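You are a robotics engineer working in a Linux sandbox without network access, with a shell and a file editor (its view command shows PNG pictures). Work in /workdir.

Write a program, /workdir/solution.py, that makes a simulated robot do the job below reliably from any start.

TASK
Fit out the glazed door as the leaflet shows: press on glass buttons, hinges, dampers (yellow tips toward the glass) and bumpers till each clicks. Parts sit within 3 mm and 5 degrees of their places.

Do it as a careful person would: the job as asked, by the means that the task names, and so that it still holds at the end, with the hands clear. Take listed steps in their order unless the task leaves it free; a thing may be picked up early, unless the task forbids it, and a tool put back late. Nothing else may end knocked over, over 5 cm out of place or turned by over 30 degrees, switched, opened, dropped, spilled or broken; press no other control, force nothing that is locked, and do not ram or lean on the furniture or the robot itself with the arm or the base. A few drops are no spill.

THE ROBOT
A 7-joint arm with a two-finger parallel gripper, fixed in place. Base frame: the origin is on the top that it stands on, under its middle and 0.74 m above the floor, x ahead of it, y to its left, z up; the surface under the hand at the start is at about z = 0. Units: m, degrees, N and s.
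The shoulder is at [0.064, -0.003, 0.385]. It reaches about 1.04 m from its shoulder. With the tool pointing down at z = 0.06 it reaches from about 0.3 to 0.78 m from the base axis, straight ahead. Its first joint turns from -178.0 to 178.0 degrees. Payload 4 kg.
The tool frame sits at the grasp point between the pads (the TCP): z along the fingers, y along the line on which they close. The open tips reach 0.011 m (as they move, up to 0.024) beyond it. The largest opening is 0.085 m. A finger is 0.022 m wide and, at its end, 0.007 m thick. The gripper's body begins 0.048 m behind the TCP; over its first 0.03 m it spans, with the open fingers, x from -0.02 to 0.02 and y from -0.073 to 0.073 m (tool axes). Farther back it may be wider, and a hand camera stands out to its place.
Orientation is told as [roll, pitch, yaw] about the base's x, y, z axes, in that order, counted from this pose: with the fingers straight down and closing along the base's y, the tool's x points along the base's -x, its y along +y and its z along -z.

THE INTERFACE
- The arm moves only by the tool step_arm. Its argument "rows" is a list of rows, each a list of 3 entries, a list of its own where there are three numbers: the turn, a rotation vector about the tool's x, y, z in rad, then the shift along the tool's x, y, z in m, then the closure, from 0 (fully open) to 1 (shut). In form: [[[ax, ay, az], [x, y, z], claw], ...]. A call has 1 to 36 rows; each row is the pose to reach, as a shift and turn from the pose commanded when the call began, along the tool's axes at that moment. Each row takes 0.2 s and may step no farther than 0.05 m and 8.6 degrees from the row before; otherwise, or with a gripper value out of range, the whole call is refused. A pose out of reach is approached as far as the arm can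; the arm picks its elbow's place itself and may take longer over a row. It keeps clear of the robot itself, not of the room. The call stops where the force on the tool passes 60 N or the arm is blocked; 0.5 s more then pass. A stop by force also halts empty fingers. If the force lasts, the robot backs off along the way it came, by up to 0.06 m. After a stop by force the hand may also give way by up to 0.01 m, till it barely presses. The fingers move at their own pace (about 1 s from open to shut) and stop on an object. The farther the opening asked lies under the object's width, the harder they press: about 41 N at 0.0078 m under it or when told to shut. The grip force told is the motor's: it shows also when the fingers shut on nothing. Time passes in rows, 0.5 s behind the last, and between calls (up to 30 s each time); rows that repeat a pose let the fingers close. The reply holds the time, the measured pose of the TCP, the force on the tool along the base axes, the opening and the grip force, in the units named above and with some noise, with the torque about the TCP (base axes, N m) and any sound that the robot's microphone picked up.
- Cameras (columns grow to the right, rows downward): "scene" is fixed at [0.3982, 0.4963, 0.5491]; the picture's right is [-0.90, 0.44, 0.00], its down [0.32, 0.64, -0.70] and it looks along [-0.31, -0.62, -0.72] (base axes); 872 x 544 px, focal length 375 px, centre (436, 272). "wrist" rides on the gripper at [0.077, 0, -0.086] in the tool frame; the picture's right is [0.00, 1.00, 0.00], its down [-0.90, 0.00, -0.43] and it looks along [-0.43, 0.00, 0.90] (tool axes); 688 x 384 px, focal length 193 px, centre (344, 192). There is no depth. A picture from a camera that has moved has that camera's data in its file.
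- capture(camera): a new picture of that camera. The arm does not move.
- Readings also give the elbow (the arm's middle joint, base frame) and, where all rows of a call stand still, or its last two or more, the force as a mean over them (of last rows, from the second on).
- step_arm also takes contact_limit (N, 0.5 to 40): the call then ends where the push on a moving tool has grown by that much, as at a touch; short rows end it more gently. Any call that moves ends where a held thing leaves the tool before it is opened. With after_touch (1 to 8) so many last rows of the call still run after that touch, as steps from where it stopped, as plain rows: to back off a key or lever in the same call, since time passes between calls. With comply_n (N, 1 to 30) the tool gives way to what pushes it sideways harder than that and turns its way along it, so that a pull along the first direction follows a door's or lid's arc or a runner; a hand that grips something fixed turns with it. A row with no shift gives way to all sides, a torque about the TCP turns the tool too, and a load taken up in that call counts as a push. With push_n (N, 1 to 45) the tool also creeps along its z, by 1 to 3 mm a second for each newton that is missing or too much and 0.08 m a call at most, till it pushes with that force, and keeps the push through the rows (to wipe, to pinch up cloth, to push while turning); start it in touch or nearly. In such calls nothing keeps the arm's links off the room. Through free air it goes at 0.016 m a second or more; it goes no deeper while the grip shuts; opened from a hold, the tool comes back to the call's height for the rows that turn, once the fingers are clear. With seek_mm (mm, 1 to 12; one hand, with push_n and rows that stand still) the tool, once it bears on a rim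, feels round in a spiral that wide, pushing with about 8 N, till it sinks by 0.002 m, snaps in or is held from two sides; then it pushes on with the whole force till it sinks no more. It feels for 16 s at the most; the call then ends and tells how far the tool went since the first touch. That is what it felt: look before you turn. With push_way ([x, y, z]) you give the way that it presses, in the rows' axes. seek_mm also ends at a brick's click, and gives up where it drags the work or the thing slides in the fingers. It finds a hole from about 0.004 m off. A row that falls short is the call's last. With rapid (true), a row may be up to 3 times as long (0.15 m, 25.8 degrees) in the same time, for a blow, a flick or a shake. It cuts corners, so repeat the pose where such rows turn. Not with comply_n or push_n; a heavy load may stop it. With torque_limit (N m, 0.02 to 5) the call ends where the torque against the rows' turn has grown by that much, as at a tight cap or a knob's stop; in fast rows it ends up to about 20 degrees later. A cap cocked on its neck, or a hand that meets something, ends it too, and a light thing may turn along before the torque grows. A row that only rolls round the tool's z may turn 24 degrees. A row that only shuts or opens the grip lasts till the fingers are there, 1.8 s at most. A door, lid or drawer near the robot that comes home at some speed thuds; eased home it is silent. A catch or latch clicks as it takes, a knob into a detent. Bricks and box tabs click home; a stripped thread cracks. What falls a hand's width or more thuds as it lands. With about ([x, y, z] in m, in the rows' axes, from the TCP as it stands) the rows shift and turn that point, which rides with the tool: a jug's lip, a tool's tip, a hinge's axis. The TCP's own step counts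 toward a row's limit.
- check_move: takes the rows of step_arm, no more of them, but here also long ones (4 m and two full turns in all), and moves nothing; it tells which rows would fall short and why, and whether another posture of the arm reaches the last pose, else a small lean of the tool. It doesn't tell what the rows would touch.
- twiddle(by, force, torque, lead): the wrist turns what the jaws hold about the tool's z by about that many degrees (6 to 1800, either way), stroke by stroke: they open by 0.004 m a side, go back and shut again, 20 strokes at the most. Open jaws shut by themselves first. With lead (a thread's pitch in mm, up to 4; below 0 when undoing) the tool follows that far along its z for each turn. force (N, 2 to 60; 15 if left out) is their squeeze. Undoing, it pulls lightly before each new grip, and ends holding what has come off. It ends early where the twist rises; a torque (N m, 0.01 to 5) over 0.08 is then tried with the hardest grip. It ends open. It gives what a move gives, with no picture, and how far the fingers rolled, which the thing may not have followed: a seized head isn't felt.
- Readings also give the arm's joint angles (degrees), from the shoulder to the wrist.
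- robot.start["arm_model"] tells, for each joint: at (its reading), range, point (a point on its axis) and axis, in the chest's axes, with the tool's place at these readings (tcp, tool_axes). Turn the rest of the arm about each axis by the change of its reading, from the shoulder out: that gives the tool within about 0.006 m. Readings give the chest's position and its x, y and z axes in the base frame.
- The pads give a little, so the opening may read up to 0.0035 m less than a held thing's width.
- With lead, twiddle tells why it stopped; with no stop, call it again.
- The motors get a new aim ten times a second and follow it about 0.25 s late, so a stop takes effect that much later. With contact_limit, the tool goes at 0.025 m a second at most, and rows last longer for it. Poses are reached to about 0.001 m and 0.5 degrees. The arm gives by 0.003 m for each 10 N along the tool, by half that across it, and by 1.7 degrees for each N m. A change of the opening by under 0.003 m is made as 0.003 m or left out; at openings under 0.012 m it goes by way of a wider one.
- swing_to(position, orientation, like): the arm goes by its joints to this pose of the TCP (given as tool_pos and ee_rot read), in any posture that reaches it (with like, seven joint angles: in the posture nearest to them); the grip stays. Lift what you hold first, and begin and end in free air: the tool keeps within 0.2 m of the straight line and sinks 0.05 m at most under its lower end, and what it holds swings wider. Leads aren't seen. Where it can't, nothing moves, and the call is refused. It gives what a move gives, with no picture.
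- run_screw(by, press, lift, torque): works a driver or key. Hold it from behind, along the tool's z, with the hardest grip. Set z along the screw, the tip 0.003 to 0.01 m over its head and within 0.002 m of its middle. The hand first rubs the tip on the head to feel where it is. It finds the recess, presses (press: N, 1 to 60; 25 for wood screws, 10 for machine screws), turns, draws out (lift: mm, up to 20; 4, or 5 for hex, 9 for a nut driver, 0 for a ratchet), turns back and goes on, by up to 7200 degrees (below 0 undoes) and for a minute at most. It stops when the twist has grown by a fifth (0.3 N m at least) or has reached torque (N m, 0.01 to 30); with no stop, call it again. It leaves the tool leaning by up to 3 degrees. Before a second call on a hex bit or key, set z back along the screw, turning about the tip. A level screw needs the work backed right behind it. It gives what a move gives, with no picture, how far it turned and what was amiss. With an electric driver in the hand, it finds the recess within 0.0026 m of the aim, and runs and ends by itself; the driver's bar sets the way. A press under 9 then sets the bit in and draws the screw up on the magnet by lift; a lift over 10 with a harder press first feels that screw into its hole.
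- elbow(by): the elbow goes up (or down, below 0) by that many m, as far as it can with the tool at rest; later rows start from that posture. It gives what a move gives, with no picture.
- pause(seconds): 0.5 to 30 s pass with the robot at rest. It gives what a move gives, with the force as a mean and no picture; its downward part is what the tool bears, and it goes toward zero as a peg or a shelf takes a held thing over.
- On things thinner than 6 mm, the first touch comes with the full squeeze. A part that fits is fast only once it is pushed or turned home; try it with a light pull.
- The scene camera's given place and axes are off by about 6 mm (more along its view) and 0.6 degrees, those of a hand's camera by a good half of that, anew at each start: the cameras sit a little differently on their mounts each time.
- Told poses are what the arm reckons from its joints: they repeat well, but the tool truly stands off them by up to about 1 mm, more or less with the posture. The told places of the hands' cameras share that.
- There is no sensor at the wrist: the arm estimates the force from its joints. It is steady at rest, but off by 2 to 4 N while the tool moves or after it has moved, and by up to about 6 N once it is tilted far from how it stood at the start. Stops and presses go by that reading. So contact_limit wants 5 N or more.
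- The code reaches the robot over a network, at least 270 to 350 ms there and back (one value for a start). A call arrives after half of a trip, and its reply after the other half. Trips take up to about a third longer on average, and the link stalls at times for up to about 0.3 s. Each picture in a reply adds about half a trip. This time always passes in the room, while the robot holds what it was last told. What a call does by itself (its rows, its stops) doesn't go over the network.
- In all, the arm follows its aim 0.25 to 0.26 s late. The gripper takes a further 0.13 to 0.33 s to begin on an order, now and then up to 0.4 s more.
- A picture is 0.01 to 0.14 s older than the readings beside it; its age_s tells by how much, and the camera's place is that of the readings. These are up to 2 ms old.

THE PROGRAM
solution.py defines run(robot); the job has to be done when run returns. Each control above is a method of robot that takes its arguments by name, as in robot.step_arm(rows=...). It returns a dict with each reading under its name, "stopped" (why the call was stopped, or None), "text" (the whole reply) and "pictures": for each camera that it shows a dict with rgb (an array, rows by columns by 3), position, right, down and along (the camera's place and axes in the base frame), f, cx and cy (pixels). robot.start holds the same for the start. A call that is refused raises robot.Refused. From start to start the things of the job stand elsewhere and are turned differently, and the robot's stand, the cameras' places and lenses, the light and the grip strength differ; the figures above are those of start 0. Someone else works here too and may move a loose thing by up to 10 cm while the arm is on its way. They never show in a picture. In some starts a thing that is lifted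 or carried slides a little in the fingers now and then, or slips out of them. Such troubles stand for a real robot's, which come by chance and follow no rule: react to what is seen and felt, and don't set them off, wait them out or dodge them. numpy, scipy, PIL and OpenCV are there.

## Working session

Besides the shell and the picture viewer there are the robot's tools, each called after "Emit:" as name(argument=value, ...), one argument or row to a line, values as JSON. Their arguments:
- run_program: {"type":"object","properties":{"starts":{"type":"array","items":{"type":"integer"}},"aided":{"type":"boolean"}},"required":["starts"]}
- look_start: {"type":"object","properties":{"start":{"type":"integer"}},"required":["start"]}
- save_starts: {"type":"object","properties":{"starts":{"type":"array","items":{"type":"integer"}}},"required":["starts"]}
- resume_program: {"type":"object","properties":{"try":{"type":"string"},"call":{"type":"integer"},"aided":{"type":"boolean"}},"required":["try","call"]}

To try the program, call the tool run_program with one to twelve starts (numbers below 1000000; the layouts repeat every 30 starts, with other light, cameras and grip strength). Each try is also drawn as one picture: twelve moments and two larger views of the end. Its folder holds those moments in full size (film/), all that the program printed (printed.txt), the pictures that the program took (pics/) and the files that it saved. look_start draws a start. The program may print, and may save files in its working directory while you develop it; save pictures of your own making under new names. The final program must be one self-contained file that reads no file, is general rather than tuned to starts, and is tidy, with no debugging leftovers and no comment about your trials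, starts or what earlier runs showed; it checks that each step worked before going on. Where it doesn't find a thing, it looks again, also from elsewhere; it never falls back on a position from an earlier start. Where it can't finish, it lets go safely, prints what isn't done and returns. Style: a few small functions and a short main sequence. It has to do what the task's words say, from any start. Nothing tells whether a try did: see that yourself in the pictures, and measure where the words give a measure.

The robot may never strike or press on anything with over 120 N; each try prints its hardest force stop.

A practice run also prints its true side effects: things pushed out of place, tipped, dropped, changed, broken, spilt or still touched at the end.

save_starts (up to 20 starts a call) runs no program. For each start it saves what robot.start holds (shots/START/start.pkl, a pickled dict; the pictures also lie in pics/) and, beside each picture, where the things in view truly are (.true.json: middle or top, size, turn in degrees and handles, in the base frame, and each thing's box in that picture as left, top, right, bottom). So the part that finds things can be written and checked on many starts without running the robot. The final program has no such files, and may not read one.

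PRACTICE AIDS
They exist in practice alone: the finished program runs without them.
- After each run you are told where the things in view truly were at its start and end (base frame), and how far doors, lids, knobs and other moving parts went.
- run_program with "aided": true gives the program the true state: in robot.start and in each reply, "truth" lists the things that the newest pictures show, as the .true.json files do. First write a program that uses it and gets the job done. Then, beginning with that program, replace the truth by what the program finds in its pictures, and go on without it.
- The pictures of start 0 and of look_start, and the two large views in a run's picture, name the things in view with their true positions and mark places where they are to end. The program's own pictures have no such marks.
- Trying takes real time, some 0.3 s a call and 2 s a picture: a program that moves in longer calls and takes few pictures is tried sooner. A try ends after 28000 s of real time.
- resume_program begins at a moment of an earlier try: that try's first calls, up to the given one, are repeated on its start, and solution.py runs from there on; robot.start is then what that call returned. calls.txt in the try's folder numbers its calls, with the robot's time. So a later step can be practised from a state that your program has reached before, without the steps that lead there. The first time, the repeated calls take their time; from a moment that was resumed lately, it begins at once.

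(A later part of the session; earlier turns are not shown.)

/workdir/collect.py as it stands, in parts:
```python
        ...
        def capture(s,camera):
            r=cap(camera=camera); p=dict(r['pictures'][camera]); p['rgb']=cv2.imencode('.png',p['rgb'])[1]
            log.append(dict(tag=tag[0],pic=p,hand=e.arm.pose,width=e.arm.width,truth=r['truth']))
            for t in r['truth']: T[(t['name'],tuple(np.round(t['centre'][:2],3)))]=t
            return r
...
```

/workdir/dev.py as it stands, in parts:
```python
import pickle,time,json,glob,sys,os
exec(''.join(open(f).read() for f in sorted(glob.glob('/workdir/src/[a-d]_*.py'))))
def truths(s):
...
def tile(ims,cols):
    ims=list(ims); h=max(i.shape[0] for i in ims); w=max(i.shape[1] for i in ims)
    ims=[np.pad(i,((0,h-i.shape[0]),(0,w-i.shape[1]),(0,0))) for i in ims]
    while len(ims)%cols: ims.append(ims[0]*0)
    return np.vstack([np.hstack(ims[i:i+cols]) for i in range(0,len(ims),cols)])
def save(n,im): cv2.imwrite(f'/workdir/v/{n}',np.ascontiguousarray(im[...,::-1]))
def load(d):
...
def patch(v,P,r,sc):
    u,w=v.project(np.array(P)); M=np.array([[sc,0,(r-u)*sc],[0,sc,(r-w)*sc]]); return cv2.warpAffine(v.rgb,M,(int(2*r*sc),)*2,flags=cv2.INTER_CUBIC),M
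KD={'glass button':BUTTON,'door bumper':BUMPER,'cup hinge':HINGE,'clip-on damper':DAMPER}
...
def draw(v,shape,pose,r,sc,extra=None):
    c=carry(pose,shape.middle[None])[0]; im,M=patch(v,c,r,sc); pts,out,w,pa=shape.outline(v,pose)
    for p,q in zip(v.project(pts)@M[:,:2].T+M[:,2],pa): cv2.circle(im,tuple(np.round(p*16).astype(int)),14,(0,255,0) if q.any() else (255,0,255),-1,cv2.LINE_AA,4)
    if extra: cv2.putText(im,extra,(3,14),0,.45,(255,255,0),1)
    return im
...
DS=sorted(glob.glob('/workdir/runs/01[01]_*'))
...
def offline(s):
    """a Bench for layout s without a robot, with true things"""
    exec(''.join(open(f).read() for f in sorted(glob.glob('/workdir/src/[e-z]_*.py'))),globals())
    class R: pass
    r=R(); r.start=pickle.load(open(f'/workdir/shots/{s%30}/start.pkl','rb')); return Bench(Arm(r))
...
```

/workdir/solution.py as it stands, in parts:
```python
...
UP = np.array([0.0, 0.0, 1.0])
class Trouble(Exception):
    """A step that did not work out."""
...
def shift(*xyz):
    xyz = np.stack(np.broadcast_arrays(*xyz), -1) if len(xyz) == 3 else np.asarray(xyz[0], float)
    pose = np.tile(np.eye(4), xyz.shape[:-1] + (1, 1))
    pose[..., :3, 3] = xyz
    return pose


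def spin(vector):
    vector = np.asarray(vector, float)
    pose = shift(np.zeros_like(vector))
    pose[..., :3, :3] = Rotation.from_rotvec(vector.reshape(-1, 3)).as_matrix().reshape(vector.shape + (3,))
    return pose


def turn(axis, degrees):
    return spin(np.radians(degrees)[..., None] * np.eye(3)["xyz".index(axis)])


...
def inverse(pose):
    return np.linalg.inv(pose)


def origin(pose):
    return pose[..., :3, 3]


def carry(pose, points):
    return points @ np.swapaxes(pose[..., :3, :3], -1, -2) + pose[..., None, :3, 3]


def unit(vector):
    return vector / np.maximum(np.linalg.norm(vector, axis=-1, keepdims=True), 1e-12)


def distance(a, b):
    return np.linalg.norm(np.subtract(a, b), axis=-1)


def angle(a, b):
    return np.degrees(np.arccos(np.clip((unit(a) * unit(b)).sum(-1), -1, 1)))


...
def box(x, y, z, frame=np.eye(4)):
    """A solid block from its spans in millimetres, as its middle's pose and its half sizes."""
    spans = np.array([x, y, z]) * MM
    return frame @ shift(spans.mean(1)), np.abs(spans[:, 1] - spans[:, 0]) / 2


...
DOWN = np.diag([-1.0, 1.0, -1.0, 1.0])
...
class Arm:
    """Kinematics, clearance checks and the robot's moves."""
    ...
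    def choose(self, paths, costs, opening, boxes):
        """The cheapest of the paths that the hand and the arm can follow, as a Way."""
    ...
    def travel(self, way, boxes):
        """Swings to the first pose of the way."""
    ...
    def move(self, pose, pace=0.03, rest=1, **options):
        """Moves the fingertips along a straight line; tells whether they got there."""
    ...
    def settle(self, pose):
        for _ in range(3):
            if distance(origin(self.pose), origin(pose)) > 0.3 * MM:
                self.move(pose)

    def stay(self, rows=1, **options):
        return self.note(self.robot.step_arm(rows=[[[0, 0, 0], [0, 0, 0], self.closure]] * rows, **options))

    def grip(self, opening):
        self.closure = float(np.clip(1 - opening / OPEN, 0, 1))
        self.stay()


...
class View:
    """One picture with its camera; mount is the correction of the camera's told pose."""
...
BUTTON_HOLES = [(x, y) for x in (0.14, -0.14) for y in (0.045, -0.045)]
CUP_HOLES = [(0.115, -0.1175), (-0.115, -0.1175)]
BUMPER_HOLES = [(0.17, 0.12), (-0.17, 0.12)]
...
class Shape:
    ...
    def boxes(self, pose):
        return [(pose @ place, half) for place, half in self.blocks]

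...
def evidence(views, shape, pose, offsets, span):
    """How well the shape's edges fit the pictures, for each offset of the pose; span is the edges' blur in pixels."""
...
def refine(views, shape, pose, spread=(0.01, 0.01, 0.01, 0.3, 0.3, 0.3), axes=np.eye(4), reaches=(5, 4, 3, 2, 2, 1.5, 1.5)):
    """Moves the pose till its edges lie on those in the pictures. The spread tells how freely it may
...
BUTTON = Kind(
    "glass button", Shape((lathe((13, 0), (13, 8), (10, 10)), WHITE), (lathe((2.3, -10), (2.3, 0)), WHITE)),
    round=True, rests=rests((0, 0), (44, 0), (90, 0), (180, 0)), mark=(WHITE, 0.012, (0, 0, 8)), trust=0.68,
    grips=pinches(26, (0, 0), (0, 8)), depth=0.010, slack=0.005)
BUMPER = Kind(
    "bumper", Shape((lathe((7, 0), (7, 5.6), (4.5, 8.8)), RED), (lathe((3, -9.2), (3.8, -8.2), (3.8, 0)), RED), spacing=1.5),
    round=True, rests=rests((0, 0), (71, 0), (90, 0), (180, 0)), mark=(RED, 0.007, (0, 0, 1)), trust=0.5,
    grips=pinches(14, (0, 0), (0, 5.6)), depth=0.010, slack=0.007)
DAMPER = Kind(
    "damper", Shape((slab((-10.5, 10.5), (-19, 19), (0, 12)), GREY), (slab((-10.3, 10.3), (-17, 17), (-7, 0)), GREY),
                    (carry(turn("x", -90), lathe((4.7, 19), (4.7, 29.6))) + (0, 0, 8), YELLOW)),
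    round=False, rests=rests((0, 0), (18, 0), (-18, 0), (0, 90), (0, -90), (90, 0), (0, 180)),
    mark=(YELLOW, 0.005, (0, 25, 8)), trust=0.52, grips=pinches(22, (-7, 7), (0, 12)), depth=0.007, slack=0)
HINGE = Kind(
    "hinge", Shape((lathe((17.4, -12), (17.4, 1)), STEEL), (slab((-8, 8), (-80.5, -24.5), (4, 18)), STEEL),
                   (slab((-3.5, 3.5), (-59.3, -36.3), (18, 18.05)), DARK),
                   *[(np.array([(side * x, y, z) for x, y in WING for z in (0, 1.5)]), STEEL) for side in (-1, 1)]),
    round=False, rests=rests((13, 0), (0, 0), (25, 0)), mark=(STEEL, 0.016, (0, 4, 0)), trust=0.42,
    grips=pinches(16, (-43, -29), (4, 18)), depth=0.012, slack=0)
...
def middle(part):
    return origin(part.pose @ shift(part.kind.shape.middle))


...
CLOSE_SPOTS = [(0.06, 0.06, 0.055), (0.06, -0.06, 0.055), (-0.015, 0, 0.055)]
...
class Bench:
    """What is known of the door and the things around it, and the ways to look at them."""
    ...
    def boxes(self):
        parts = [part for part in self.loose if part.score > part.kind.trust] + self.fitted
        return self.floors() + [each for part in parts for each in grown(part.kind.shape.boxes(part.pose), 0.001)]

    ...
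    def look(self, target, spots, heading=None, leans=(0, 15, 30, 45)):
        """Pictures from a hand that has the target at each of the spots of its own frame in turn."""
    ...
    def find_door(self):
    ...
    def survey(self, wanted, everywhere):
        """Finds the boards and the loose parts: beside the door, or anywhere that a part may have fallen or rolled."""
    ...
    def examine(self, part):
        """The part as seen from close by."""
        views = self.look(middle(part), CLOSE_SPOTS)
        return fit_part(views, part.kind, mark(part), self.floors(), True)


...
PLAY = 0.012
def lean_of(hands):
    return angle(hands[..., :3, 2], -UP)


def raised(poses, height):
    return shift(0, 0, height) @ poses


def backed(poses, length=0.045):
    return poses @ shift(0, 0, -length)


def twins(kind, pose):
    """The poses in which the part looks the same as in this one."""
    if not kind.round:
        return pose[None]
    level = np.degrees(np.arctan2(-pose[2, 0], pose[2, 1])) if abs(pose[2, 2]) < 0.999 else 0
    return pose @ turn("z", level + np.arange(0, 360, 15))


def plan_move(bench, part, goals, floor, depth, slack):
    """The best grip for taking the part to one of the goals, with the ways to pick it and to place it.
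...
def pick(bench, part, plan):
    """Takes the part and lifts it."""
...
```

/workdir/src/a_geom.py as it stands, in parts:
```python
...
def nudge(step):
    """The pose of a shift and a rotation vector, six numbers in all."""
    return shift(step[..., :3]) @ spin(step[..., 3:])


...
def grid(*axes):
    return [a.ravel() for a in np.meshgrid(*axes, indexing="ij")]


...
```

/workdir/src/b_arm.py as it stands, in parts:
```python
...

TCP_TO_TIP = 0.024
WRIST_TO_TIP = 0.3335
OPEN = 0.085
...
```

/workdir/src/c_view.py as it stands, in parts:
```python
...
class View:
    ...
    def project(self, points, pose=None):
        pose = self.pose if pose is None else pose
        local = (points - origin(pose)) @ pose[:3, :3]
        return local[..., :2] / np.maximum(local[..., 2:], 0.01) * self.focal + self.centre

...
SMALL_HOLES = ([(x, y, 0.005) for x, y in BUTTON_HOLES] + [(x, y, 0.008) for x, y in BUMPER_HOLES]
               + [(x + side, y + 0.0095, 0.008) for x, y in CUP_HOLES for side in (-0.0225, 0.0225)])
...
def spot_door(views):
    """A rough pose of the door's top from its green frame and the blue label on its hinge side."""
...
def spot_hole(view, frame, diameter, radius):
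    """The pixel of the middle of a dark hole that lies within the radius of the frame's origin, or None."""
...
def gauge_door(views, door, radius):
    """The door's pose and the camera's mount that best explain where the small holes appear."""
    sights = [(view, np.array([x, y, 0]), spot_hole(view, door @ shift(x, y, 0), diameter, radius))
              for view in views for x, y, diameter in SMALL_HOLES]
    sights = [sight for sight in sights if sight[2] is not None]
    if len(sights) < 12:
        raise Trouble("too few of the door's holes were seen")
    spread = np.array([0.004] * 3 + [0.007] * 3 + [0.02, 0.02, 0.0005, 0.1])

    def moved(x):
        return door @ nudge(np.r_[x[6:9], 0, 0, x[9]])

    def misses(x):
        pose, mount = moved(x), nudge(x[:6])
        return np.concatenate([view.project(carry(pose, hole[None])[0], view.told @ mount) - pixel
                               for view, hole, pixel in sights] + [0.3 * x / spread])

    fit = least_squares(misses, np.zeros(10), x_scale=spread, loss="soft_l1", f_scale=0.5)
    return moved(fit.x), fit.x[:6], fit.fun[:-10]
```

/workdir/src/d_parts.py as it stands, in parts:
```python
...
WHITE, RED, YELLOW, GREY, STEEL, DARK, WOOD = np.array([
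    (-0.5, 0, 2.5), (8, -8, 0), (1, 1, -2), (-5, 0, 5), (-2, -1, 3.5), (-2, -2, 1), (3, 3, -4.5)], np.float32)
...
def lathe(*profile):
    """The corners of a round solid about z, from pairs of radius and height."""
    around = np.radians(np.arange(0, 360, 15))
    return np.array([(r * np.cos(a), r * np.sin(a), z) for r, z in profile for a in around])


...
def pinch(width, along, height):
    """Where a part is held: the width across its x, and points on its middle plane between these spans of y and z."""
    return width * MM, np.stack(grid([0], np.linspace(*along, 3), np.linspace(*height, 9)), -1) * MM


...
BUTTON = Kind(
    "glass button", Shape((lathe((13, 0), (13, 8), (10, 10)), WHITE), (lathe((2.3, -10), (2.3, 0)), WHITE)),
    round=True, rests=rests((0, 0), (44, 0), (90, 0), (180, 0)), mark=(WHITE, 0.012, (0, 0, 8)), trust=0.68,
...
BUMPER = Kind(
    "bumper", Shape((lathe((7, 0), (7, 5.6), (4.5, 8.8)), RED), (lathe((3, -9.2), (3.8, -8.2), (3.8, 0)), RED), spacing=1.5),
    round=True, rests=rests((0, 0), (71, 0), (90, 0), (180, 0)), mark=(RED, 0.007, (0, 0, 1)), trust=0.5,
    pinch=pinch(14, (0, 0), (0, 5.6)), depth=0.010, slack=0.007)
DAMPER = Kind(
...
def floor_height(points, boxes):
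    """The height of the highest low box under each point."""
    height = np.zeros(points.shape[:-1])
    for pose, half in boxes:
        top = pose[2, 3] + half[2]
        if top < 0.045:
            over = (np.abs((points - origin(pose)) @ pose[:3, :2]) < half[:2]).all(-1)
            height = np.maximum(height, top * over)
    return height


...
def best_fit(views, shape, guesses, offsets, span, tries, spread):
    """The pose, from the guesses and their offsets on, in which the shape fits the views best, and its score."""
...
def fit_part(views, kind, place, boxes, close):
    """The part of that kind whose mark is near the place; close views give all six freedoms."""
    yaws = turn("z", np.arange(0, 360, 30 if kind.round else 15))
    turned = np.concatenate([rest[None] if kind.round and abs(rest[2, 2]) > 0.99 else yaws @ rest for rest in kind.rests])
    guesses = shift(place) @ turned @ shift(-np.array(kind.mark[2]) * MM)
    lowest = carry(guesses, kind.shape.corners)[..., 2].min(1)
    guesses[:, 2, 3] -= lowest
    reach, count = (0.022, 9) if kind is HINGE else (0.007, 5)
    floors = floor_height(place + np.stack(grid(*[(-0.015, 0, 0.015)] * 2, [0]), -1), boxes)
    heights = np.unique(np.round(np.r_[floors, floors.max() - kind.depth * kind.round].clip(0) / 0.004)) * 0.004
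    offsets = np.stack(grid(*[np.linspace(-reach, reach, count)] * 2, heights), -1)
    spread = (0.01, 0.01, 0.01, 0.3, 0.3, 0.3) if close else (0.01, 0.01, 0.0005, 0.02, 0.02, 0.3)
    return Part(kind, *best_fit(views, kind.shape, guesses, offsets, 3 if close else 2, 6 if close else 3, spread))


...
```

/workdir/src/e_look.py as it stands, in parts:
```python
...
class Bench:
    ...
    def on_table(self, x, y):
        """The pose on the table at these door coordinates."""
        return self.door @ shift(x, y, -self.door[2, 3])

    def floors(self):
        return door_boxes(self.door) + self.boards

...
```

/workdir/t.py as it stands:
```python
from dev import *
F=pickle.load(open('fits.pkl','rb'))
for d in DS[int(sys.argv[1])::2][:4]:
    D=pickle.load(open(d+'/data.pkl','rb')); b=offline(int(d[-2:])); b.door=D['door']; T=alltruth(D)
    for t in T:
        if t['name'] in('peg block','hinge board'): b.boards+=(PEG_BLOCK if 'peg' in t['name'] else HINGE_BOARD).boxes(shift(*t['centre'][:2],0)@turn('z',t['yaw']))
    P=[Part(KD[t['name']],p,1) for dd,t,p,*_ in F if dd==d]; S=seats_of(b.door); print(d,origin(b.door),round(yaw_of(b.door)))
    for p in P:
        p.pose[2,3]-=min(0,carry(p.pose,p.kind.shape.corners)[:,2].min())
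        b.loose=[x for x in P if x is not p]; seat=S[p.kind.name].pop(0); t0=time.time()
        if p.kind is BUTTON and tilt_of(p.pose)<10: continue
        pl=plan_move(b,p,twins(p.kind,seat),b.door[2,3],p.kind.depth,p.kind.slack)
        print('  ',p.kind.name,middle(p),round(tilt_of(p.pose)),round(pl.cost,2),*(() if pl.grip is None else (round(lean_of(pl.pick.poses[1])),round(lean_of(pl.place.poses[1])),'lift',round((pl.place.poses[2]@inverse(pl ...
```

```bash
cd /workdir; python - <<'E'
p='/workdir/dev.py'; s=open(p).read()
s=s.replace("src/[a-d]_*.py","src/[a-z]_*.py").replace("    exec(''.join(open(f).read() for f in sorted(glob.glob('/workdir/src/[e-z]_*.py'))),globals())\n","")
open(p,'w').write(s)
E
export OMP_NUM_THREADS=1; python t.py 0 > o1.txt 2>&1 & python t.py 1 > o2.txt 2>&1; wait; cat o1.txt o2.txt
```

```text
/workdir/runs/010_start35 [0.36  0.2   0.033] -90
   glass button [ 0.392 -0.104  0.01 ] 51 2.43 15 40 lift 1.9 [0.    7.995 6.14 ] 3.8 s
   glass button [ 0.368 -0.132  0.01 ] 179 inf 0.0 s
   bumper [ 0.451 -0.136  0.007] 88 5.51 18 70 lift 2.7 [-0.    -3.718  8.63 ] 2.9 s
   bumper [ 0.066 -0.17   0.007] 90 inf 1.7 s
   hinge [0.501 0.618 0.012] 14 inf 0.5 s
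   hinge [0.218 0.49  0.022] 2 1.38 2 0 lift 0.0 [  0. -36.   3.] 0.3 s
   damper [0.234 0.683 0.012] 5 inf 0.5 s
   damper [0.483 0.484 0.012] 6 2.26 4 10 lift 0.0 [ 0.    -1.216 -0.894] 0.4 s
/workdir/runs/011_start30 [0.395 0.113 0.033] -45
   bumper [ 0.643 -0.039  0.007] 90 5.48 15 75 lift 2.0 [-0.    -3.39   9.656] 2.0 s
   bumper [0.729 0.017 0.007] 89 inf 2.9 s
   hinge [0.05  0.295 0.021] 6 1.86 16 15 lift 0.0 [  0.    -37.812   4.239] 0.6 s
   hinge [0.003 0.39  0.012] 15 2.82 11 25 lift 0.0 [ -0.    -39.215   5.879] 0.6 s
   damper [0.283 0.339 0.013] 8 2.38 3 5 lift 0.0 [ 0.    -0.61  -0.973] 0.8 s
   damper [0.171 0.251 0.018] 22 5.49 33 55 lift 0.0 [ 0.    -7.372  0.838] 0.9 s
/workdir/runs/011_start34 [ 0.359 -0.099  0.033] -90
   glass button [ 0.39  -0.322  0.009] 43 2.39 18 25 lift 1.7 [-0.    -8.276  3.998] 4.5 s
   bumper [ 0.468 -0.524  0.007] 89 6.25 19 70 lift 2.7 [-0.    -3.718  8.63 ] 3.1 s
   bumper [ 0.07  -0.349  0.007] 87 6.38 17 70 lift 2.0 [-0.    -3.975  9.335] 3.5 s
   hinge [0.223 0.282 0.022] 1 2.33 14 15 lift 0.0 [  0.    -37.812   4.239] 0.7 s
   hinge [0.221 0.204 0.022] 2 2.68 29 30 lift -0.0 [ -0.    -39.4     6.612] 0.4 s
   damper [0.385 0.228 0.013] 21 1.88 29 20 lift 0.0 [-0.    -2.244  2.028] 0.5 s
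   damper [0.523 0.239 0.012] 5 3.03 31 35 lift 0.0 [ 0.    -4.589 -0.553] 0.6 s
/workdir/runs/011_start39 [ 0.36  -0.1    0.033] -90
   bumper [ 0.324 -0.353  0.007] 89 6.74 19 70 lift 2.5 [-0.    -3.248  8.801] 3.1 s
   bumper [ 0.165 -0.491  0.007] 89 5.68 14 75 lift 2.1 [-0.    -3.873  9.527] 2.8 s
   hinge [0.148 0.344 0.013] 8 2.3 12 20 lift 0.0 [  0.    -38.223   4.892] 0.6 s
   hinge [0.34  0.245 0.018] 14 3.46 11 25 lift 0.0 [ -0.    -39.215   5.879] 0.6 s
   damper [0.525 0.201 0.012] 6 1.87 11 15 lift 0.0 [ 0.    -1.941 -1.244] 0.5 s
   damper [0.434 0.185 0.012] 5 2.54 25 30 lift 0.0 [ 0.    -3.75  -0.495] 0.5 s
/workdir/runs/010_start47 [0.325 0.184 0.033] -45
   glass button [ 0.413 -0.049  0.01 ] 49 2.24 17 35 lift 1.5 [0.    7.864 5.844] 4.5 s
   bumper [0.534 0.028 0.007] 88 6.13 18 70 lift 3.4 [-0.    -3.462  7.925] 2.5 s
   bumper [ 0.614 -0.006  0.007] 89 6.97 14 75 lift 2.1 [-0.    -3.873  9.527] 2.6 s
   hinge [0.105 0.434 0.014] 29 3.04 26 20 lift 0.0 [  0.    -38.223   4.892] 0.7 s
   hinge [0.011 0.292 0.022] 1 inf 0.5 s
   damper [0.064 0.365 0.015] 4 3.2 16 20 lift 0.0 [ 0.    -2.052  0.362] 0.8 s
   damper [-0.089  0.464  0.012] 4 inf 0.4 s
/workdir/runs/011_start32 [0.361 0.149 0.033] -45
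   bumper [0.603 0.04  0.007] 91 5.88 16 75 lift 2.7 [-0.    -3.196  8.932] 2.2 s
   bumper [ 0.354 -0.277  0.007] 88 6.12 23 65 lift 5.9 [-0.    -2.174  5.096] 2.2 s
   hinge [0.045 0.503 0.013] 8 1.87 7 15 lift 0.0 [  0.    -37.812   4.239] 0.4 s
   hinge [0.036 0.296 0.022] 1 2.48 24 25 lift 0.0 [ -0.    -39.215   5.879] 0.3 s
   damper [0.203 0.442 0.012] 4 1.88 11 15 lift 0.0 [ 0.    -1.941 -1.244] 0.4 s
   damper [-0.01   0.378  0.016] 4 2.45 21 25 lift 0.0 [ 0.    -2.536  0.562] 0.4 s
/workdir/runs/011_start36 [0.396 0.114 0.033] -45
   bumper [ 0.361 -0.165  0.009] 178 inf 0.0 s
   bumper [ 0.353 -0.223  0.007] 88 5.96 23 65 lift 5.9 [-0.    -2.174  5.096] 2.9 s
   hinge [0.016 0.394 0.013] 17 2.16 7 10 lift 0.0 [  0.    -37.389   3.122] 0.5 s
   hinge [0.201 0.502 0.011] 14 1.86 11 25 lift 0.0 [ -0.    -39.215   5.879] 0.4 s
   damper [0.231 0.385 0.013] 6 1.59 4 10 lift 0.0 [ 0.    -1.216 -0.894] 0.4 s
   damper [0.193 0.292 0.013] 12 2.79 36 25 lift 0.0 [ 0.    -3.17  -0.797] 0.5 s
/workdir/runs/011_start43 [0.36  0.001 0.033] -90
   glass button [ 0.27  -0.22   0.009] 42 3.78 12 35 lift 1.9 [0.    8.151 5.435] 5.1 s
   bumper [ 0.545 -0.238  0.007] 89 inf 0.6 s
   bumper [ 0.122 -0.254  0.007] 89 5.72 19 70 lift 3.2 [-0.    -2.992  8.096] 2.2 s
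   hinge [0.212 0.448 0.011] 14 2.15 11 25 lift 0.0 [ -0.    -39.215   5.879] 0.5 s
   hinge [0.165 0.27  0.022] 1 2.5 24 25 lift 0.0 [ -0.    -39.215   5.879] 0.5 s
   damper [0.419 0.478 0.012] 5 2.34 22 25 lift 0.0 [ 0.    -3.17  -0.797] 0.5 s
   damper [0.397 0.374 0.012] 6 2.11 20 25 lift 0.0 [ 0.    -3.17  -0.797] 0.4 s
```

```bash
cd /workdir; cat > exp.py <<'E'

import pickle,time
np.set_printoptions(precision=4,suppress=True,linewidth=200)
def seats(door):
    return {'glass button':[door@shift(x,y,0) for x,y in BUTTON_HOLES],'hinge':[door@shift(x,y,0) for x,y in CUP_HOLES],'damper':[door@shift(x,y-.0478,.018) for x,y in CUP_HOLES],'bumper':[door@shift(x,y,0) for x,y in BUMPER_HOLES]}
def rel(a,b):
    d=inverse(a)@b; return np.r_[origin(d)*1e3,np.degrees(Rotation.from_matrix(d[:3,:3]).as_rotvec())].round(1)
def say(tag,arm):
    r=arm.reply; print('  ',tag,'t',r['time_s'],'F',r.get('mean force',r['force']),'w',r['grip_width'],r['stopped'],r.get('heard'),r.get('the tool went since the first touch'))
def pack(p): p=dict(p); p['rgb']=cv2.imencode('.png',p['rgb'])[1]; return p
def run(robot):
    arm=Arm(robot); b=Bench(arm); t0=time.time(); shots=[]
    b.find_door(); print('door',origin(b.door),time.time()-t0)
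    b.survey({'glass button':4,'hinge':2,'damper':2,'bumper':2},False); print('survey',arm.reply['time_s'],time.time()-t0)
    pickle.dump(dict(door=b.door,mount=b.mount,boards=b.boards,loose=[(p.kind.name,p.pose,p.score) for p in b.loose],t=arm.reply['time_s']),open('state.pkl','wb'))
    sc=View(robot.start['pictures']['scene'])
    arm.grip(0)
    for x,y in ((.16,0),(-.16,0),(0,.11)):
        H=b.door@shift(x,y,.03)@turn('z',np.arange(0,360,30))@DOWN; way=arm.choose(H[:,None],np.zeros(12),0,b.boxes()); arm.travel(way,b.boxes())
        arm.move(raised(way.poses[0],-.026)); arm.stay(4,push_n=6); arm.stay(3); print('touch',arm.pose[2,3],arm.reply.get('mean force'),b.door[2,3]); arm.move(way.poses[0])
    def snap(tag,kind,held,scene=False):
        shots.append(dict(tag=tag,kind=kind.name,hand=arm.pose,held=held,width=arm.width,scene=scene and pack(robot.capture(camera='scene')['pictures']['scene']),wrist=pack(robot.capture(camera='wrist')['pictures']['wrist'])))
        pickle.dump(dict(shots=shots,mount=b.mount,door=b.door),open('data.pkl','wb'))
    for kind,n in ((HINGE,0),(HINGE,1),(DAMPER,0),(DAMPER,1),(BUMPER,0),(BUMPER,1),(BUTTON,0)):
      try:
        p=[p for p in b.loose if p.kind is kind][0]; q=b.examine(p); b.loose=[x for x in b.loose if x is not p]
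        seat=seats(b.door)[kind.name][n]; fitted=b.fitted; b.fitted=[]
        plan=plan_move(b,q,twins(kind,seat),b.door[2,3],kind.depth,kind.slack)
        if plan.grip is None: raise Trouble('no plan')
        print(kind.name,middle(q),round(q.score,2),'plan',round(plan.cost,2),round(lean_of(plan.pick.poses[1])),round(lean_of(plan.place.poses[1])),round(time.time()-t0))
        pick(b,q,plan); say('picked',arm)
        held=inverse(plan.grip); c=carry(held,kind.shape.middle[None])[0]; snap('lifted',kind,held)
        target=origin(sc.pose@shift(0,0,.13 if kind is HINGE else .085))
        for want in ((1,0,0),(0,1,0),(0,0,-1),(0,-.7,-.7),(.7,.7,-.2)) if n==0 else ():
            R=spin(Rotation.random(4000,random_state=1).as_rotvec()); H=shift(target)@R@shift(-c)
            face=(H@held)[:,:3,:3]@unit(np.array(want,float)); cost=angle(face,-sc.pose[:3,2])/5
            cost[cost>5]=np.inf
            cam=[box((-30,30),(-30,30),(-60,5),sc.pose)]
            try: arm.travel(arm.choose(H[:,None],cost,arm.width,b.boxes()+cam),b.boxes()+cam)
            except Trouble as e: print(want,e); continue
            arm.stay(2); snap('show',kind,held,True)
        hover,high,low,away=plan.place.poses
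        arm.travel(plan.place,b.boxes()); snap('hover',kind,held)
        arm.move(high); arm.settle(high); snap('high',kind,held)
        down=(arm.pose[:3,:3].T@-UP).tolist(); goal=low@held; goal[2,3]=seat[2,3]
        arm.stay(4,push_n=12,seek_mm=3,push_way=down); say('seek',arm); print('     at',rel(goal,arm.pose@held)); snap('sought',kind,held)
        if not arm.reply.get('heard') and kind is not BUMPER:
            arm.stay(4,push_n=25,push_way=down); say('push',arm); print('     at',rel(goal,arm.pose@held)); snap('pushed',kind,held)
        arm.grip(kind.pinch[0]+PLAY); say('open',arm); arm.load=arm.load[:0]; arm.move(raised(backed(arm.pose),.003)); say('back',arm)
        views=b.look(origin(seat),CLOSE_SPOTS); P=refine(views,kind.shape,goal); print('     seen',rel(goal,P),evidence(views,kind.shape,P,np.zeros((1,3)),1.2))
        print('     truth',[(t['centre'],t['tilt'],t['yaw']) for t in robot.capture(camera='wrist')['truth'] if distance(t['centre'],origin(seat))<.05])
      except Trouble as e: print('trouble',e)
E
cat src/*.py exp.py > solution.py
```

```text
(no output)
```

Emit:
run_program(
  starts=[9],
  aided=true,
)

```text
start 9: the program ran to its end; ended at 871 s after 489 calls; force stops 0; side effects: none; picture: runs/013_start9/film.png
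truly, at the start (base frame, m): glass button middle [0.421, -0.363, 0.01], turned 74.0 degrees; glass button middle [0.387, -0.575, 0.01], turned 79.0 degrees; glass button middle [0.072, -0.408, 0.01], turned -74.0 degrees; glass button middle [0.476, -0.49, 0.01], turned 14.0 degrees; cup hinge middle [0.148, 0.344, 0.013], turned 64.0 degrees; cup hinge middle [0.34, 0.245, 0.019], turned 86.0 degrees; clip-on damper middle [0.524, 0.2, 0.01], turned -8.0 degrees; clip-on damper middle [0.434, 0.185, 0.01], turned 149.0 degrees; door bumper middle [0.323, -0.354, 0.007], turned -118.0 degrees; door bumper middle [0.164, -0.491, 0.007], turned -174.0 degrees; peg block middle [0.285, -0.425, 0.009], turned -90.0 degrees; glazed door middle [0.36, -0.1, 0.025], turned -90.0 degrees
truly, at the end (base frame, m): glass button middle [0.421, -0.363, 0.01], turned 74.0 degrees; glass button middle [0.387, -0.575, 0.01], turned 79.0 degrees; glass button middle [0.072, -0.408, 0.01], turned -74.0 degrees; glass button middle [0.406, -0.241, 0.035], turned -19.0 degrees; cup hinge middle [0.119, 0.363, 0.011], turned 44.0 degrees; cup hinge middle [0.447, 0.398, 0.011], turned 43.0 degrees; clip-on damper middle [0.533, 0.14, 0.01], turned 73.0 degrees; clip-on damper middle [0.208, 0.015, 0.041], turned -90.0 degrees; door bumper middle [0.478, -0.397, 0.009], turned 87.0 degrees; door bumper middle [0.481, -0.27, 0.035], turned -133.0 degrees; glazed door middle [0.36, -0.101, 0.025], turned -90.0 degrees; peg block middle [0.285, -0.425, 0.009], turned -90.0 degrees; leaflet middle [0.661, -0.135, 0.133], turned -88.0 degrees
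45.3 F [1.2, 0.5, 1.2] w 0.0224 None None None
(1, 0, 0) a swing was refused: it found no way there; nothing moved
(0, 1, 0) a swing was refused: it found no way there; nothing moved
(0, 0, -1) no clear route
(0, -0.7, -0.7) no clear route
(0.7, 0.7, -0.2) no clear route
trouble a swing was refused: it found no way there; nothing moved
damper [0.4329 0.1844 0.0085] 0.71 plan 3.22 26 25 210
   picked t 524.4 F [0.4, -0.5, -0.5] w 0.0224 None None None
   seek t 558.3 F [-0.73, -0.58, 7.89] w 0.0224 None None [0.0036, 0.0002, -0.0001]
     at [ 0.3  2.8 -8.8 -0.8  0.  -0.7]
   push t 560.4 F [0.95, 2.24, 22.59] w 0.0224 None None None
     at [ 0.2  3.1 -9.5 -1.1 -0.2  0. ]
   open t 562.8 F [0.01, -0.19, 0.65] w 0.0343 None None None
   back t 564.2 F [-1.1, 0.8, 1.8] w 0.0343 None None None
     seen [-0.6 -1.5 -3.5 -1.   3.1  1. ] [0.2545]
     truth [([0.208, 0.015, 0.041], 21, -90.0)]
bumper [ 0.1635 -0.4907  0.0064] 0.66 plan 5.56 19 70 251
   picked t 610.4 F [-0.6, 0.5, 1.2] w 0.0132 None None None
(0, 1, 0) no clear way for the arm
   seek t 690.2 F [-2.54, -1.88, 7.29] w 0.014 stopped in row 4: it sank and bears again, or is held from two sides; the commanded pose is now the measured one None [0.0034, 0.0008, -0.0052]
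     at [-2.5 -3.1  5.1 -1.4 -0.1  1.1]
   open t 692.3 F [-1.46, 0.54, 0.55] w 0.0257 None None None
   back t 693.7 F [-1.2, -1.8, 0.1] w 0.0257 None None None
     seen [-2.2 -1.2  2.2  0.6  0.4  0.2] [0.6448]
     truth [([0.482, -0.27, 0.035], 0, -133.0)]
bumper [ 0.3226 -0.3533  0.0067] 0.6 plan 6.05 14 75 323
   picked t 739.8 F [0.8, 1.5, 0.8] w 0.0132 None None None
trouble a swing was refused: it found no way there; nothing moved
glass button [ 0.4757 -0.4899  0.0089] 0.88 plan 0.49 3 0 339
   picked t 775.2 F [0.1, -0.7, 1.7] w 0.0257 None None None
(1, 0, 0) a swing was refused: it found no way there; nothing moved
(0, 1, 0) a swing was refused: it found no way there; nothing moved
   seek t 853.1 F [-1.03, 0.41, 9.14] w 0.0251 stopped in row 4: it sank and bears again, or is held from two sides; the commanded pose is now the measured one None [0.0007, 0.0012, -0.0069]
     at [ 0.8 -0.5  1.3 -0.1  0.1 -0.7]
   push t 855.2 F [-3.88, 2.92, 20.6] w 0.0251 None None None
     at [ 0.8 -0.6  1.2 -0.2  0.1 -0.8]
   open t 857.7 F [0.0, -0.26, 0.93] w 0.0381 None None None
   back t 859.2 F [0.2, -1.7, 0.0] w 0.0381 None None None
     seen [ 0.1 -1.   0.8  2.   0.1  1.4] [0.707]
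     truth [([0.406, -0.241, 0.035], 0, -19.0)]
```

```bash
cd /workdir; head -32 runs/013_start9/printed.txt | cut -c1-170; grep -n -i refus runs/013_start9/calls.txt | cut -c1-260 | head -12; head -3 runs/013_start9/calls.txt | cut -c1-300; cat > t.py <<'E'
from dev import *
D=pickle.load(open('runs/013_start9/data.pkl','rb')); K={k.name:k for k in KD.values()}
def V(p,*a): p=dict(p); p['rgb']=cv2.imdecode(p['rgb'],1); return View(p,*a)
ims=[]
for s in D['shots']:
    if s['scene']:
        v=V(s['scene']); im=patch(v,carry(s['hand']@s['held'],K[s['kind']].shape.middle[None])[0],170,1.2)[0]; ims.append((255*(im/255.)**.7).astype(np.uint8))
print(len(ims)); save('a.png',tile(ims,4))
E
python t.py
```

```text
door [ 0.3589 -0.0999  0.0332] 22.919432640075684
survey 152.9 67.78180718421936
touch 0.03380029243153526 [-1.05, 0.83, 7.09] 0.03323947839790987
touch 0.0338 [-0.4, -0.17, 8.67] 0.03323947839790987
touch 0.0340000365540811 [0.01, 0.64, 4.09] 0.03323947839790987
hinge [0.1467 0.343  0.0118] 0.56 plan 2.04 12 20 90
   picked t 233.7 F [0.2, -0.8, -0.4] w 0.0159 None None None
(1, 0, 0) a swing fell short
(0, 0, -1) a swing was refused: it found no way there; nothing moved
   seek t 347.8 F [-1.72, 0.54, 7.58] w 0.0 None None [0.0, -0.0038, 0.0]
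     at [  2.7  -1.7 -22.3   0.4   0.4   1.5]
   push t 349.9 F [-1.13, 4.66, 23.34] w 0.0 None None None
     at [  3.   -1.7 -22.4   0.4   0.2   1. ]
   open t 353.0 F [-1.84, 0.73, 2.05] w 0.0281 None None None
   back t 354.4 F [-1.2, -0.2, 0.7] w 0.0281 None None None
     seen [ 1.   1.6  1.3  0.9 -8.5  0.4] [0.0997]
     truth []
hinge [0.3382 0.2444 0.018 ] 0.45 plan 3.56 21 35 155
   picked t 409.1 F [0.4, -0.1, -2.2] w 0.0159 None None None
trouble a swing fell short
damper [0.5239 0.2002 0.0087] 0.69 plan 1.46 17 15 171
   picked t 445.3 F [1.2, 0.5, 1.2] w 0.0224 None None None
(1, 0, 0) a swing was refused: it found no way there; nothing moved
(0, 1, 0) a swing was refused: it found no way there; nothing moved
(0, 0, -1) no clear route
(0, -0.7, -0.7) no clear route
(0.7, 0.7, -0.2) no clear route
trouble a swing was refused: it found no way there; nothing moved
damper [0.4329 0.1844 0.0085] 0.71 plan 3.22 26 25 210
   picked t 524.4 F [0.4, -0.5, -0.5] w 0.0224 None None None
   seek t 558.3 F [-0.73, -0.58, 7.89] w 0.0224 None None [0.0036, 0.0002, -0.0001]
     at [ 0.3  2.8 -8.8 -0.8  0.  -0.7]
1 8.2 s swing_to
2 9.6 s step_arm
3 9.9 s capture
10
```

View /workdir/v/a.png

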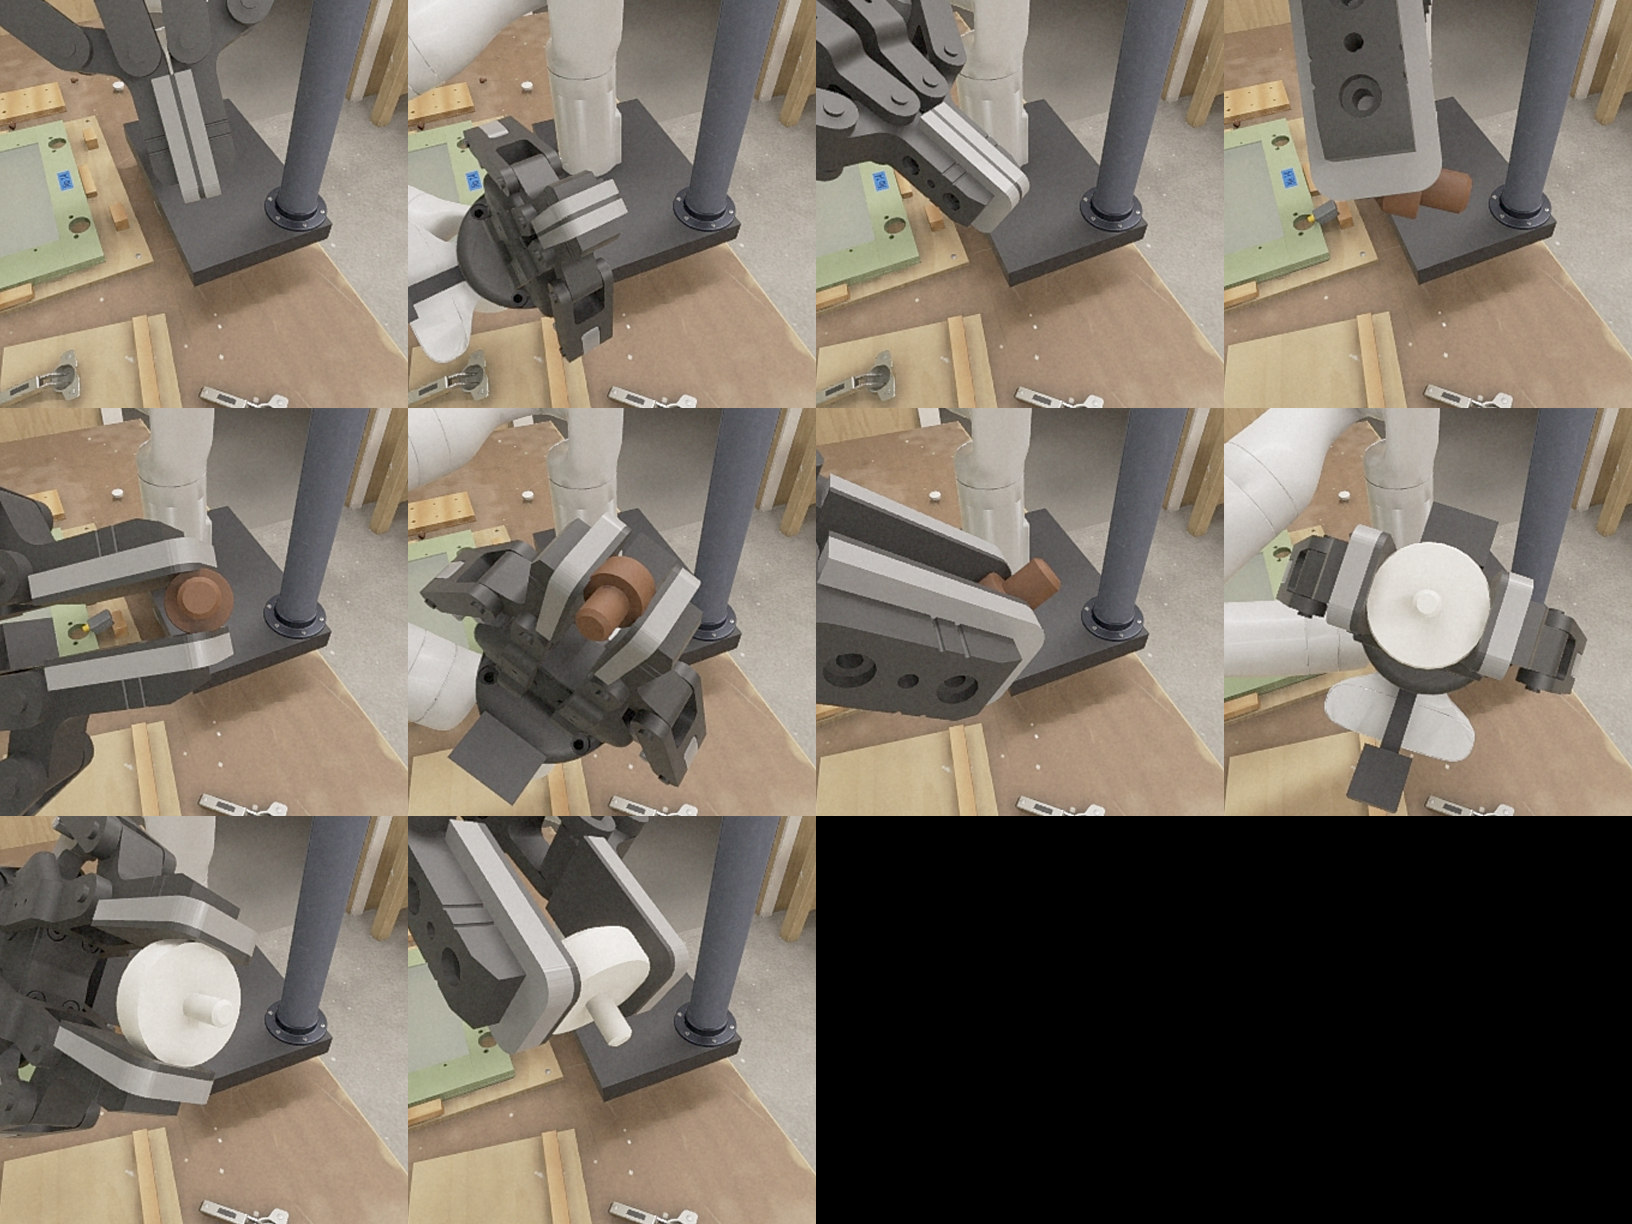

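```bash
cd /workdir; cat > t.py <<'E'
from dev import *
for d in DS[::2]:
    D=load(d); views=D['doorviews']; door=D['door']
    sights=[(v,np.array([x,y,0]),spot_hole(v,door@shift(x,y,0),dia,.003),dia) for v in views for x,y,dia in SMALL_HOLES]; sights=[s for s in sights if s[2] is not None]
    o=d[-2:]+f' n={len(sights)}'
    for free in ((),(10,),(11,),(12,),(13,)):
        sp=np.array([.004]*3+[.007]*3+[.02,.02,.003,.1]+[1e-9]*4)
        for k in free: sp[k]=.02
        if free: sp[8]=1e-6
        d0=door.copy(); d0[2,3]=.034
        def mis(x):
            x=x*sp; pose=d0@nudge(np.r_[x[6:9],0,0,x[9]]); m=nudge(x[:6]); out=[]
            for v,h,p,dia in sights:
                q=(v.project(carry(pose,(h+(0,0,x[12]+x[13]*dia/.008))[None])[0],v.told@m)-v.centre); q=q*(1+x[10]+x[11]*(q@q)/v.focal**2)
                out.append(q+v.centre-p)
            return np.concatenate(out+[.3*x/sp])
        f=least_squares(mis,np.zeros(14),loss='soft_l1',f_scale=.5); x=f.x*sp
        o+=f' | {np.sqrt(np.mean(np.minimum(f.fun[:-14]**2,1))):.3f} {x[free[0] if free else 8]*1e3:.2f} mz {x[2]*1e3:.1f}'
    print(o)
D=pickle.load(open('runs/013_start9/data.pkl','rb')); K={k.name:k for k in KD.values()}
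def V(p,*a): p=dict(p); p['rgb']=cv2.imdecode(p['rgb'],1); return View(p,*a)
S=[s for s in D['shots'] if s['scene']]; ims=[]
for i in (3,5,8,9):
    s=S[i]; v=V(s['scene']); sh=K[s['kind']].shape; P=s['hand']@s['held']
    P,sc=best_fit([v],sh,P[None],np.stack(grid(*[np.arange(-.012,.0121,.001)]*2,[0]),-1)@v.pose[:3,:3].T,4,1,(.01,.01,.01,.1,.1,.1))
    r=55 if i<7 else 85
    ims.append(draw(v,sh,P,r,210/r))
save('a.png',tile(ims,4))
E
python t.py
```

```text
35 n=36 | 0.102 -0.95 mz -1.9 | 0.150 -1.30 mz -2.5 | 0.149 -1.24 mz -2.6 | 0.102 -0.95 mz -1.9 | 0.097 -0.94 mz -2.0
30 n=37 | 0.177 -0.72 mz -1.0 | 0.190 -0.79 mz -1.4 | 0.165 1.48 mz -1.8 | 0.177 -0.74 mz -1.0 | 0.170 -0.69 mz -1.1
34 n=36 | 0.169 -1.38 mz 6.9 | 0.225 -1.09 mz 5.9 | 0.223 -0.51 mz 5.8 | 0.169 -1.40 mz 6.9 | 0.207 -0.66 mz 6.2
39 n=38 | 0.120 -1.38 mz 5.4 | 0.202 -0.04 mz 4.3 | 0.196 -0.74 mz 4.4 | 0.120 -1.39 mz 5.5 | 0.141 -1.05 mz 5.0
45 n=38 | 0.101 -0.62 mz 2.7 | 0.116 0.32 mz 2.1 | 0.114 0.35 mz 2.1 | 0.101 -0.63 mz 2.7 | 0.104 -0.41 mz 2.4
53 n=35 | 0.426 -1.39 mz 3.7 | 0.440 6.61 mz 1.1 | 0.367 -3.63 mz 3.2 | 0.425 -1.42 mz 3.7 | 0.445 -0.94 mz 3.2
56 n=33 | 0.139 -0.88 mz -0.0 | 0.176 1.27 mz -1.1 | 0.174 0.51 mz -1.0 | 0.139 -0.89 mz -0.0 | 0.140 -0.88 mz -0.1
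```

View /workdir/v/a.png

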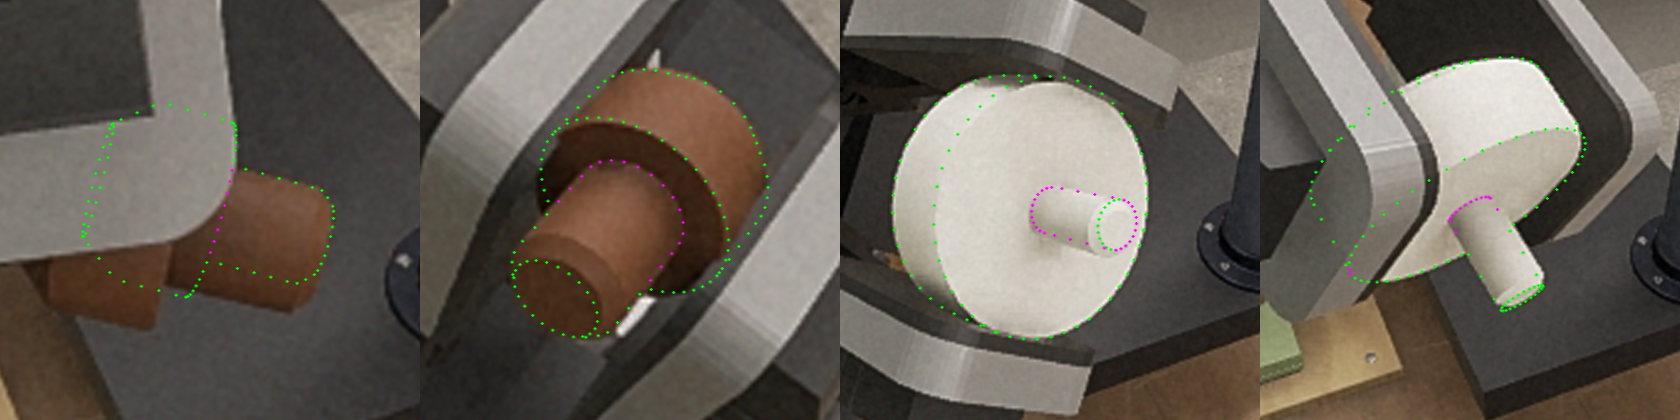

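```bash
cd /workdir; sed -i 's/^TCP_TO_TIP = 0.024/TCP_TO_TIP = 0.025/; s/^WRIST_TO_TIP = 0.3335/WRIST_TO_TIP = 0.3345/' src/b_arm.py
sed -i 's/\[0.02, 0.02, 0.0005, 0.1\]/[0.02, 0.02, 0.002, 0.1]/' src/c_view.py
sed -i 's/return self.door @ shift(x, y, -self.door\[2, 3\])/return self.door @ shift(x, y, -DOOR_TOP)/' src/e_look.py
python - <<'E'
p='/workdir/src/d_parts.py'; s=open(p).read()
s=s.replace('''    height = np.zeros(points.shape[:-1])
''','''    height = np.full(points.shape[:-1], -0.01)
''').replace("height = np.maximum(height, top * over)","height = np.where(over, np.maximum(height, top), height)")
s=s.replace("heights = np.unique(np.round(np.r_[floors, floors.max() - kind.depth * kind.round].clip(0) / 0.004)) * 0.004","heights = np.unique(np.r_[floors, max(floors.max() - kind.depth * kind.round, floors.min())].round(3))")
s=s.replace("(lathe((2.3, -10), (2.3, 0)), WHITE)","(lathe((2.5, -10), (2.5, 0)), WHITE)").replace("lathe((7, 0), (7, 5.6), (4.5, 8.8)), RED), (lathe((3, -9.2), (3.8, -8.2), (3.8, 0))","lathe((7, 0), (7, 6), (4.5, 9)), RED), (lathe((3.1, -9), (3.9, -8), (3.9, 0))").replace("(0, 0), (0, 5.6)), depth=0.010","(0, 0), (0, 6)), depth=0.009")
open(p,'w').write(s)
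E
cat > probe.py <<'E'

import pickle
def run(robot):
    arm=Arm(robot); b=Bench(arm); log=[]; rng=np.random.default_rng(int(abs(arm.pose[0,3])*1e4))
    start=robot.start['pictures']; b.door=spot_door([View(start["scene"]), View(start["wrist"], hand=arm.pose)])[1]
    boxes=b.boxes()+[box((-1500,1500),(-1500,1500),(0,45))]
    class Spy:
        def __getattr__(s,n): return getattr(robot,n)
        def swing_to(s,**k):
            e=dict(a=arm.joints.copy(),goal=np.array(k['like'])); log.append(e)
            try: r=robot.swing_to(**k)
            except robot.Refused as x:
                e['why']=str(x); raise
            e['got']=np.array(r['joint angles']); e['t']=r['time_s']; return r
    arm.robot=Spy()
    for i in range(45):
        r,a=rng.uniform(.2,.75),rng.uniform(-1.7,1.7)
        H=shift(r*np.cos(a),r*np.sin(a),rng.uniform(.06,.12))@turn('z',rng.uniform(0,360,6))@turn('y',rng.uniform(0,80))@turn('z',rng.uniform(0,360,6))@DOWN
        way=arm.choose(H[:,None],np.zeros(6),OPEN,boxes)
        if way.poses is None: continue
        try: arm.travel(way,boxes)
        except Trouble as e: log.append(dict(trouble=str(e),a=arm.joints.copy(),goal=way.joints))
    pickle.dump(log,open('log.pkl','wb')); print(len(log),sum('why' in e for e in log),[e['trouble'][:20] for e in log if 'trouble' in e])
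E
cat src/*.py probe.py > solution.py
```

```text
(no output)
```

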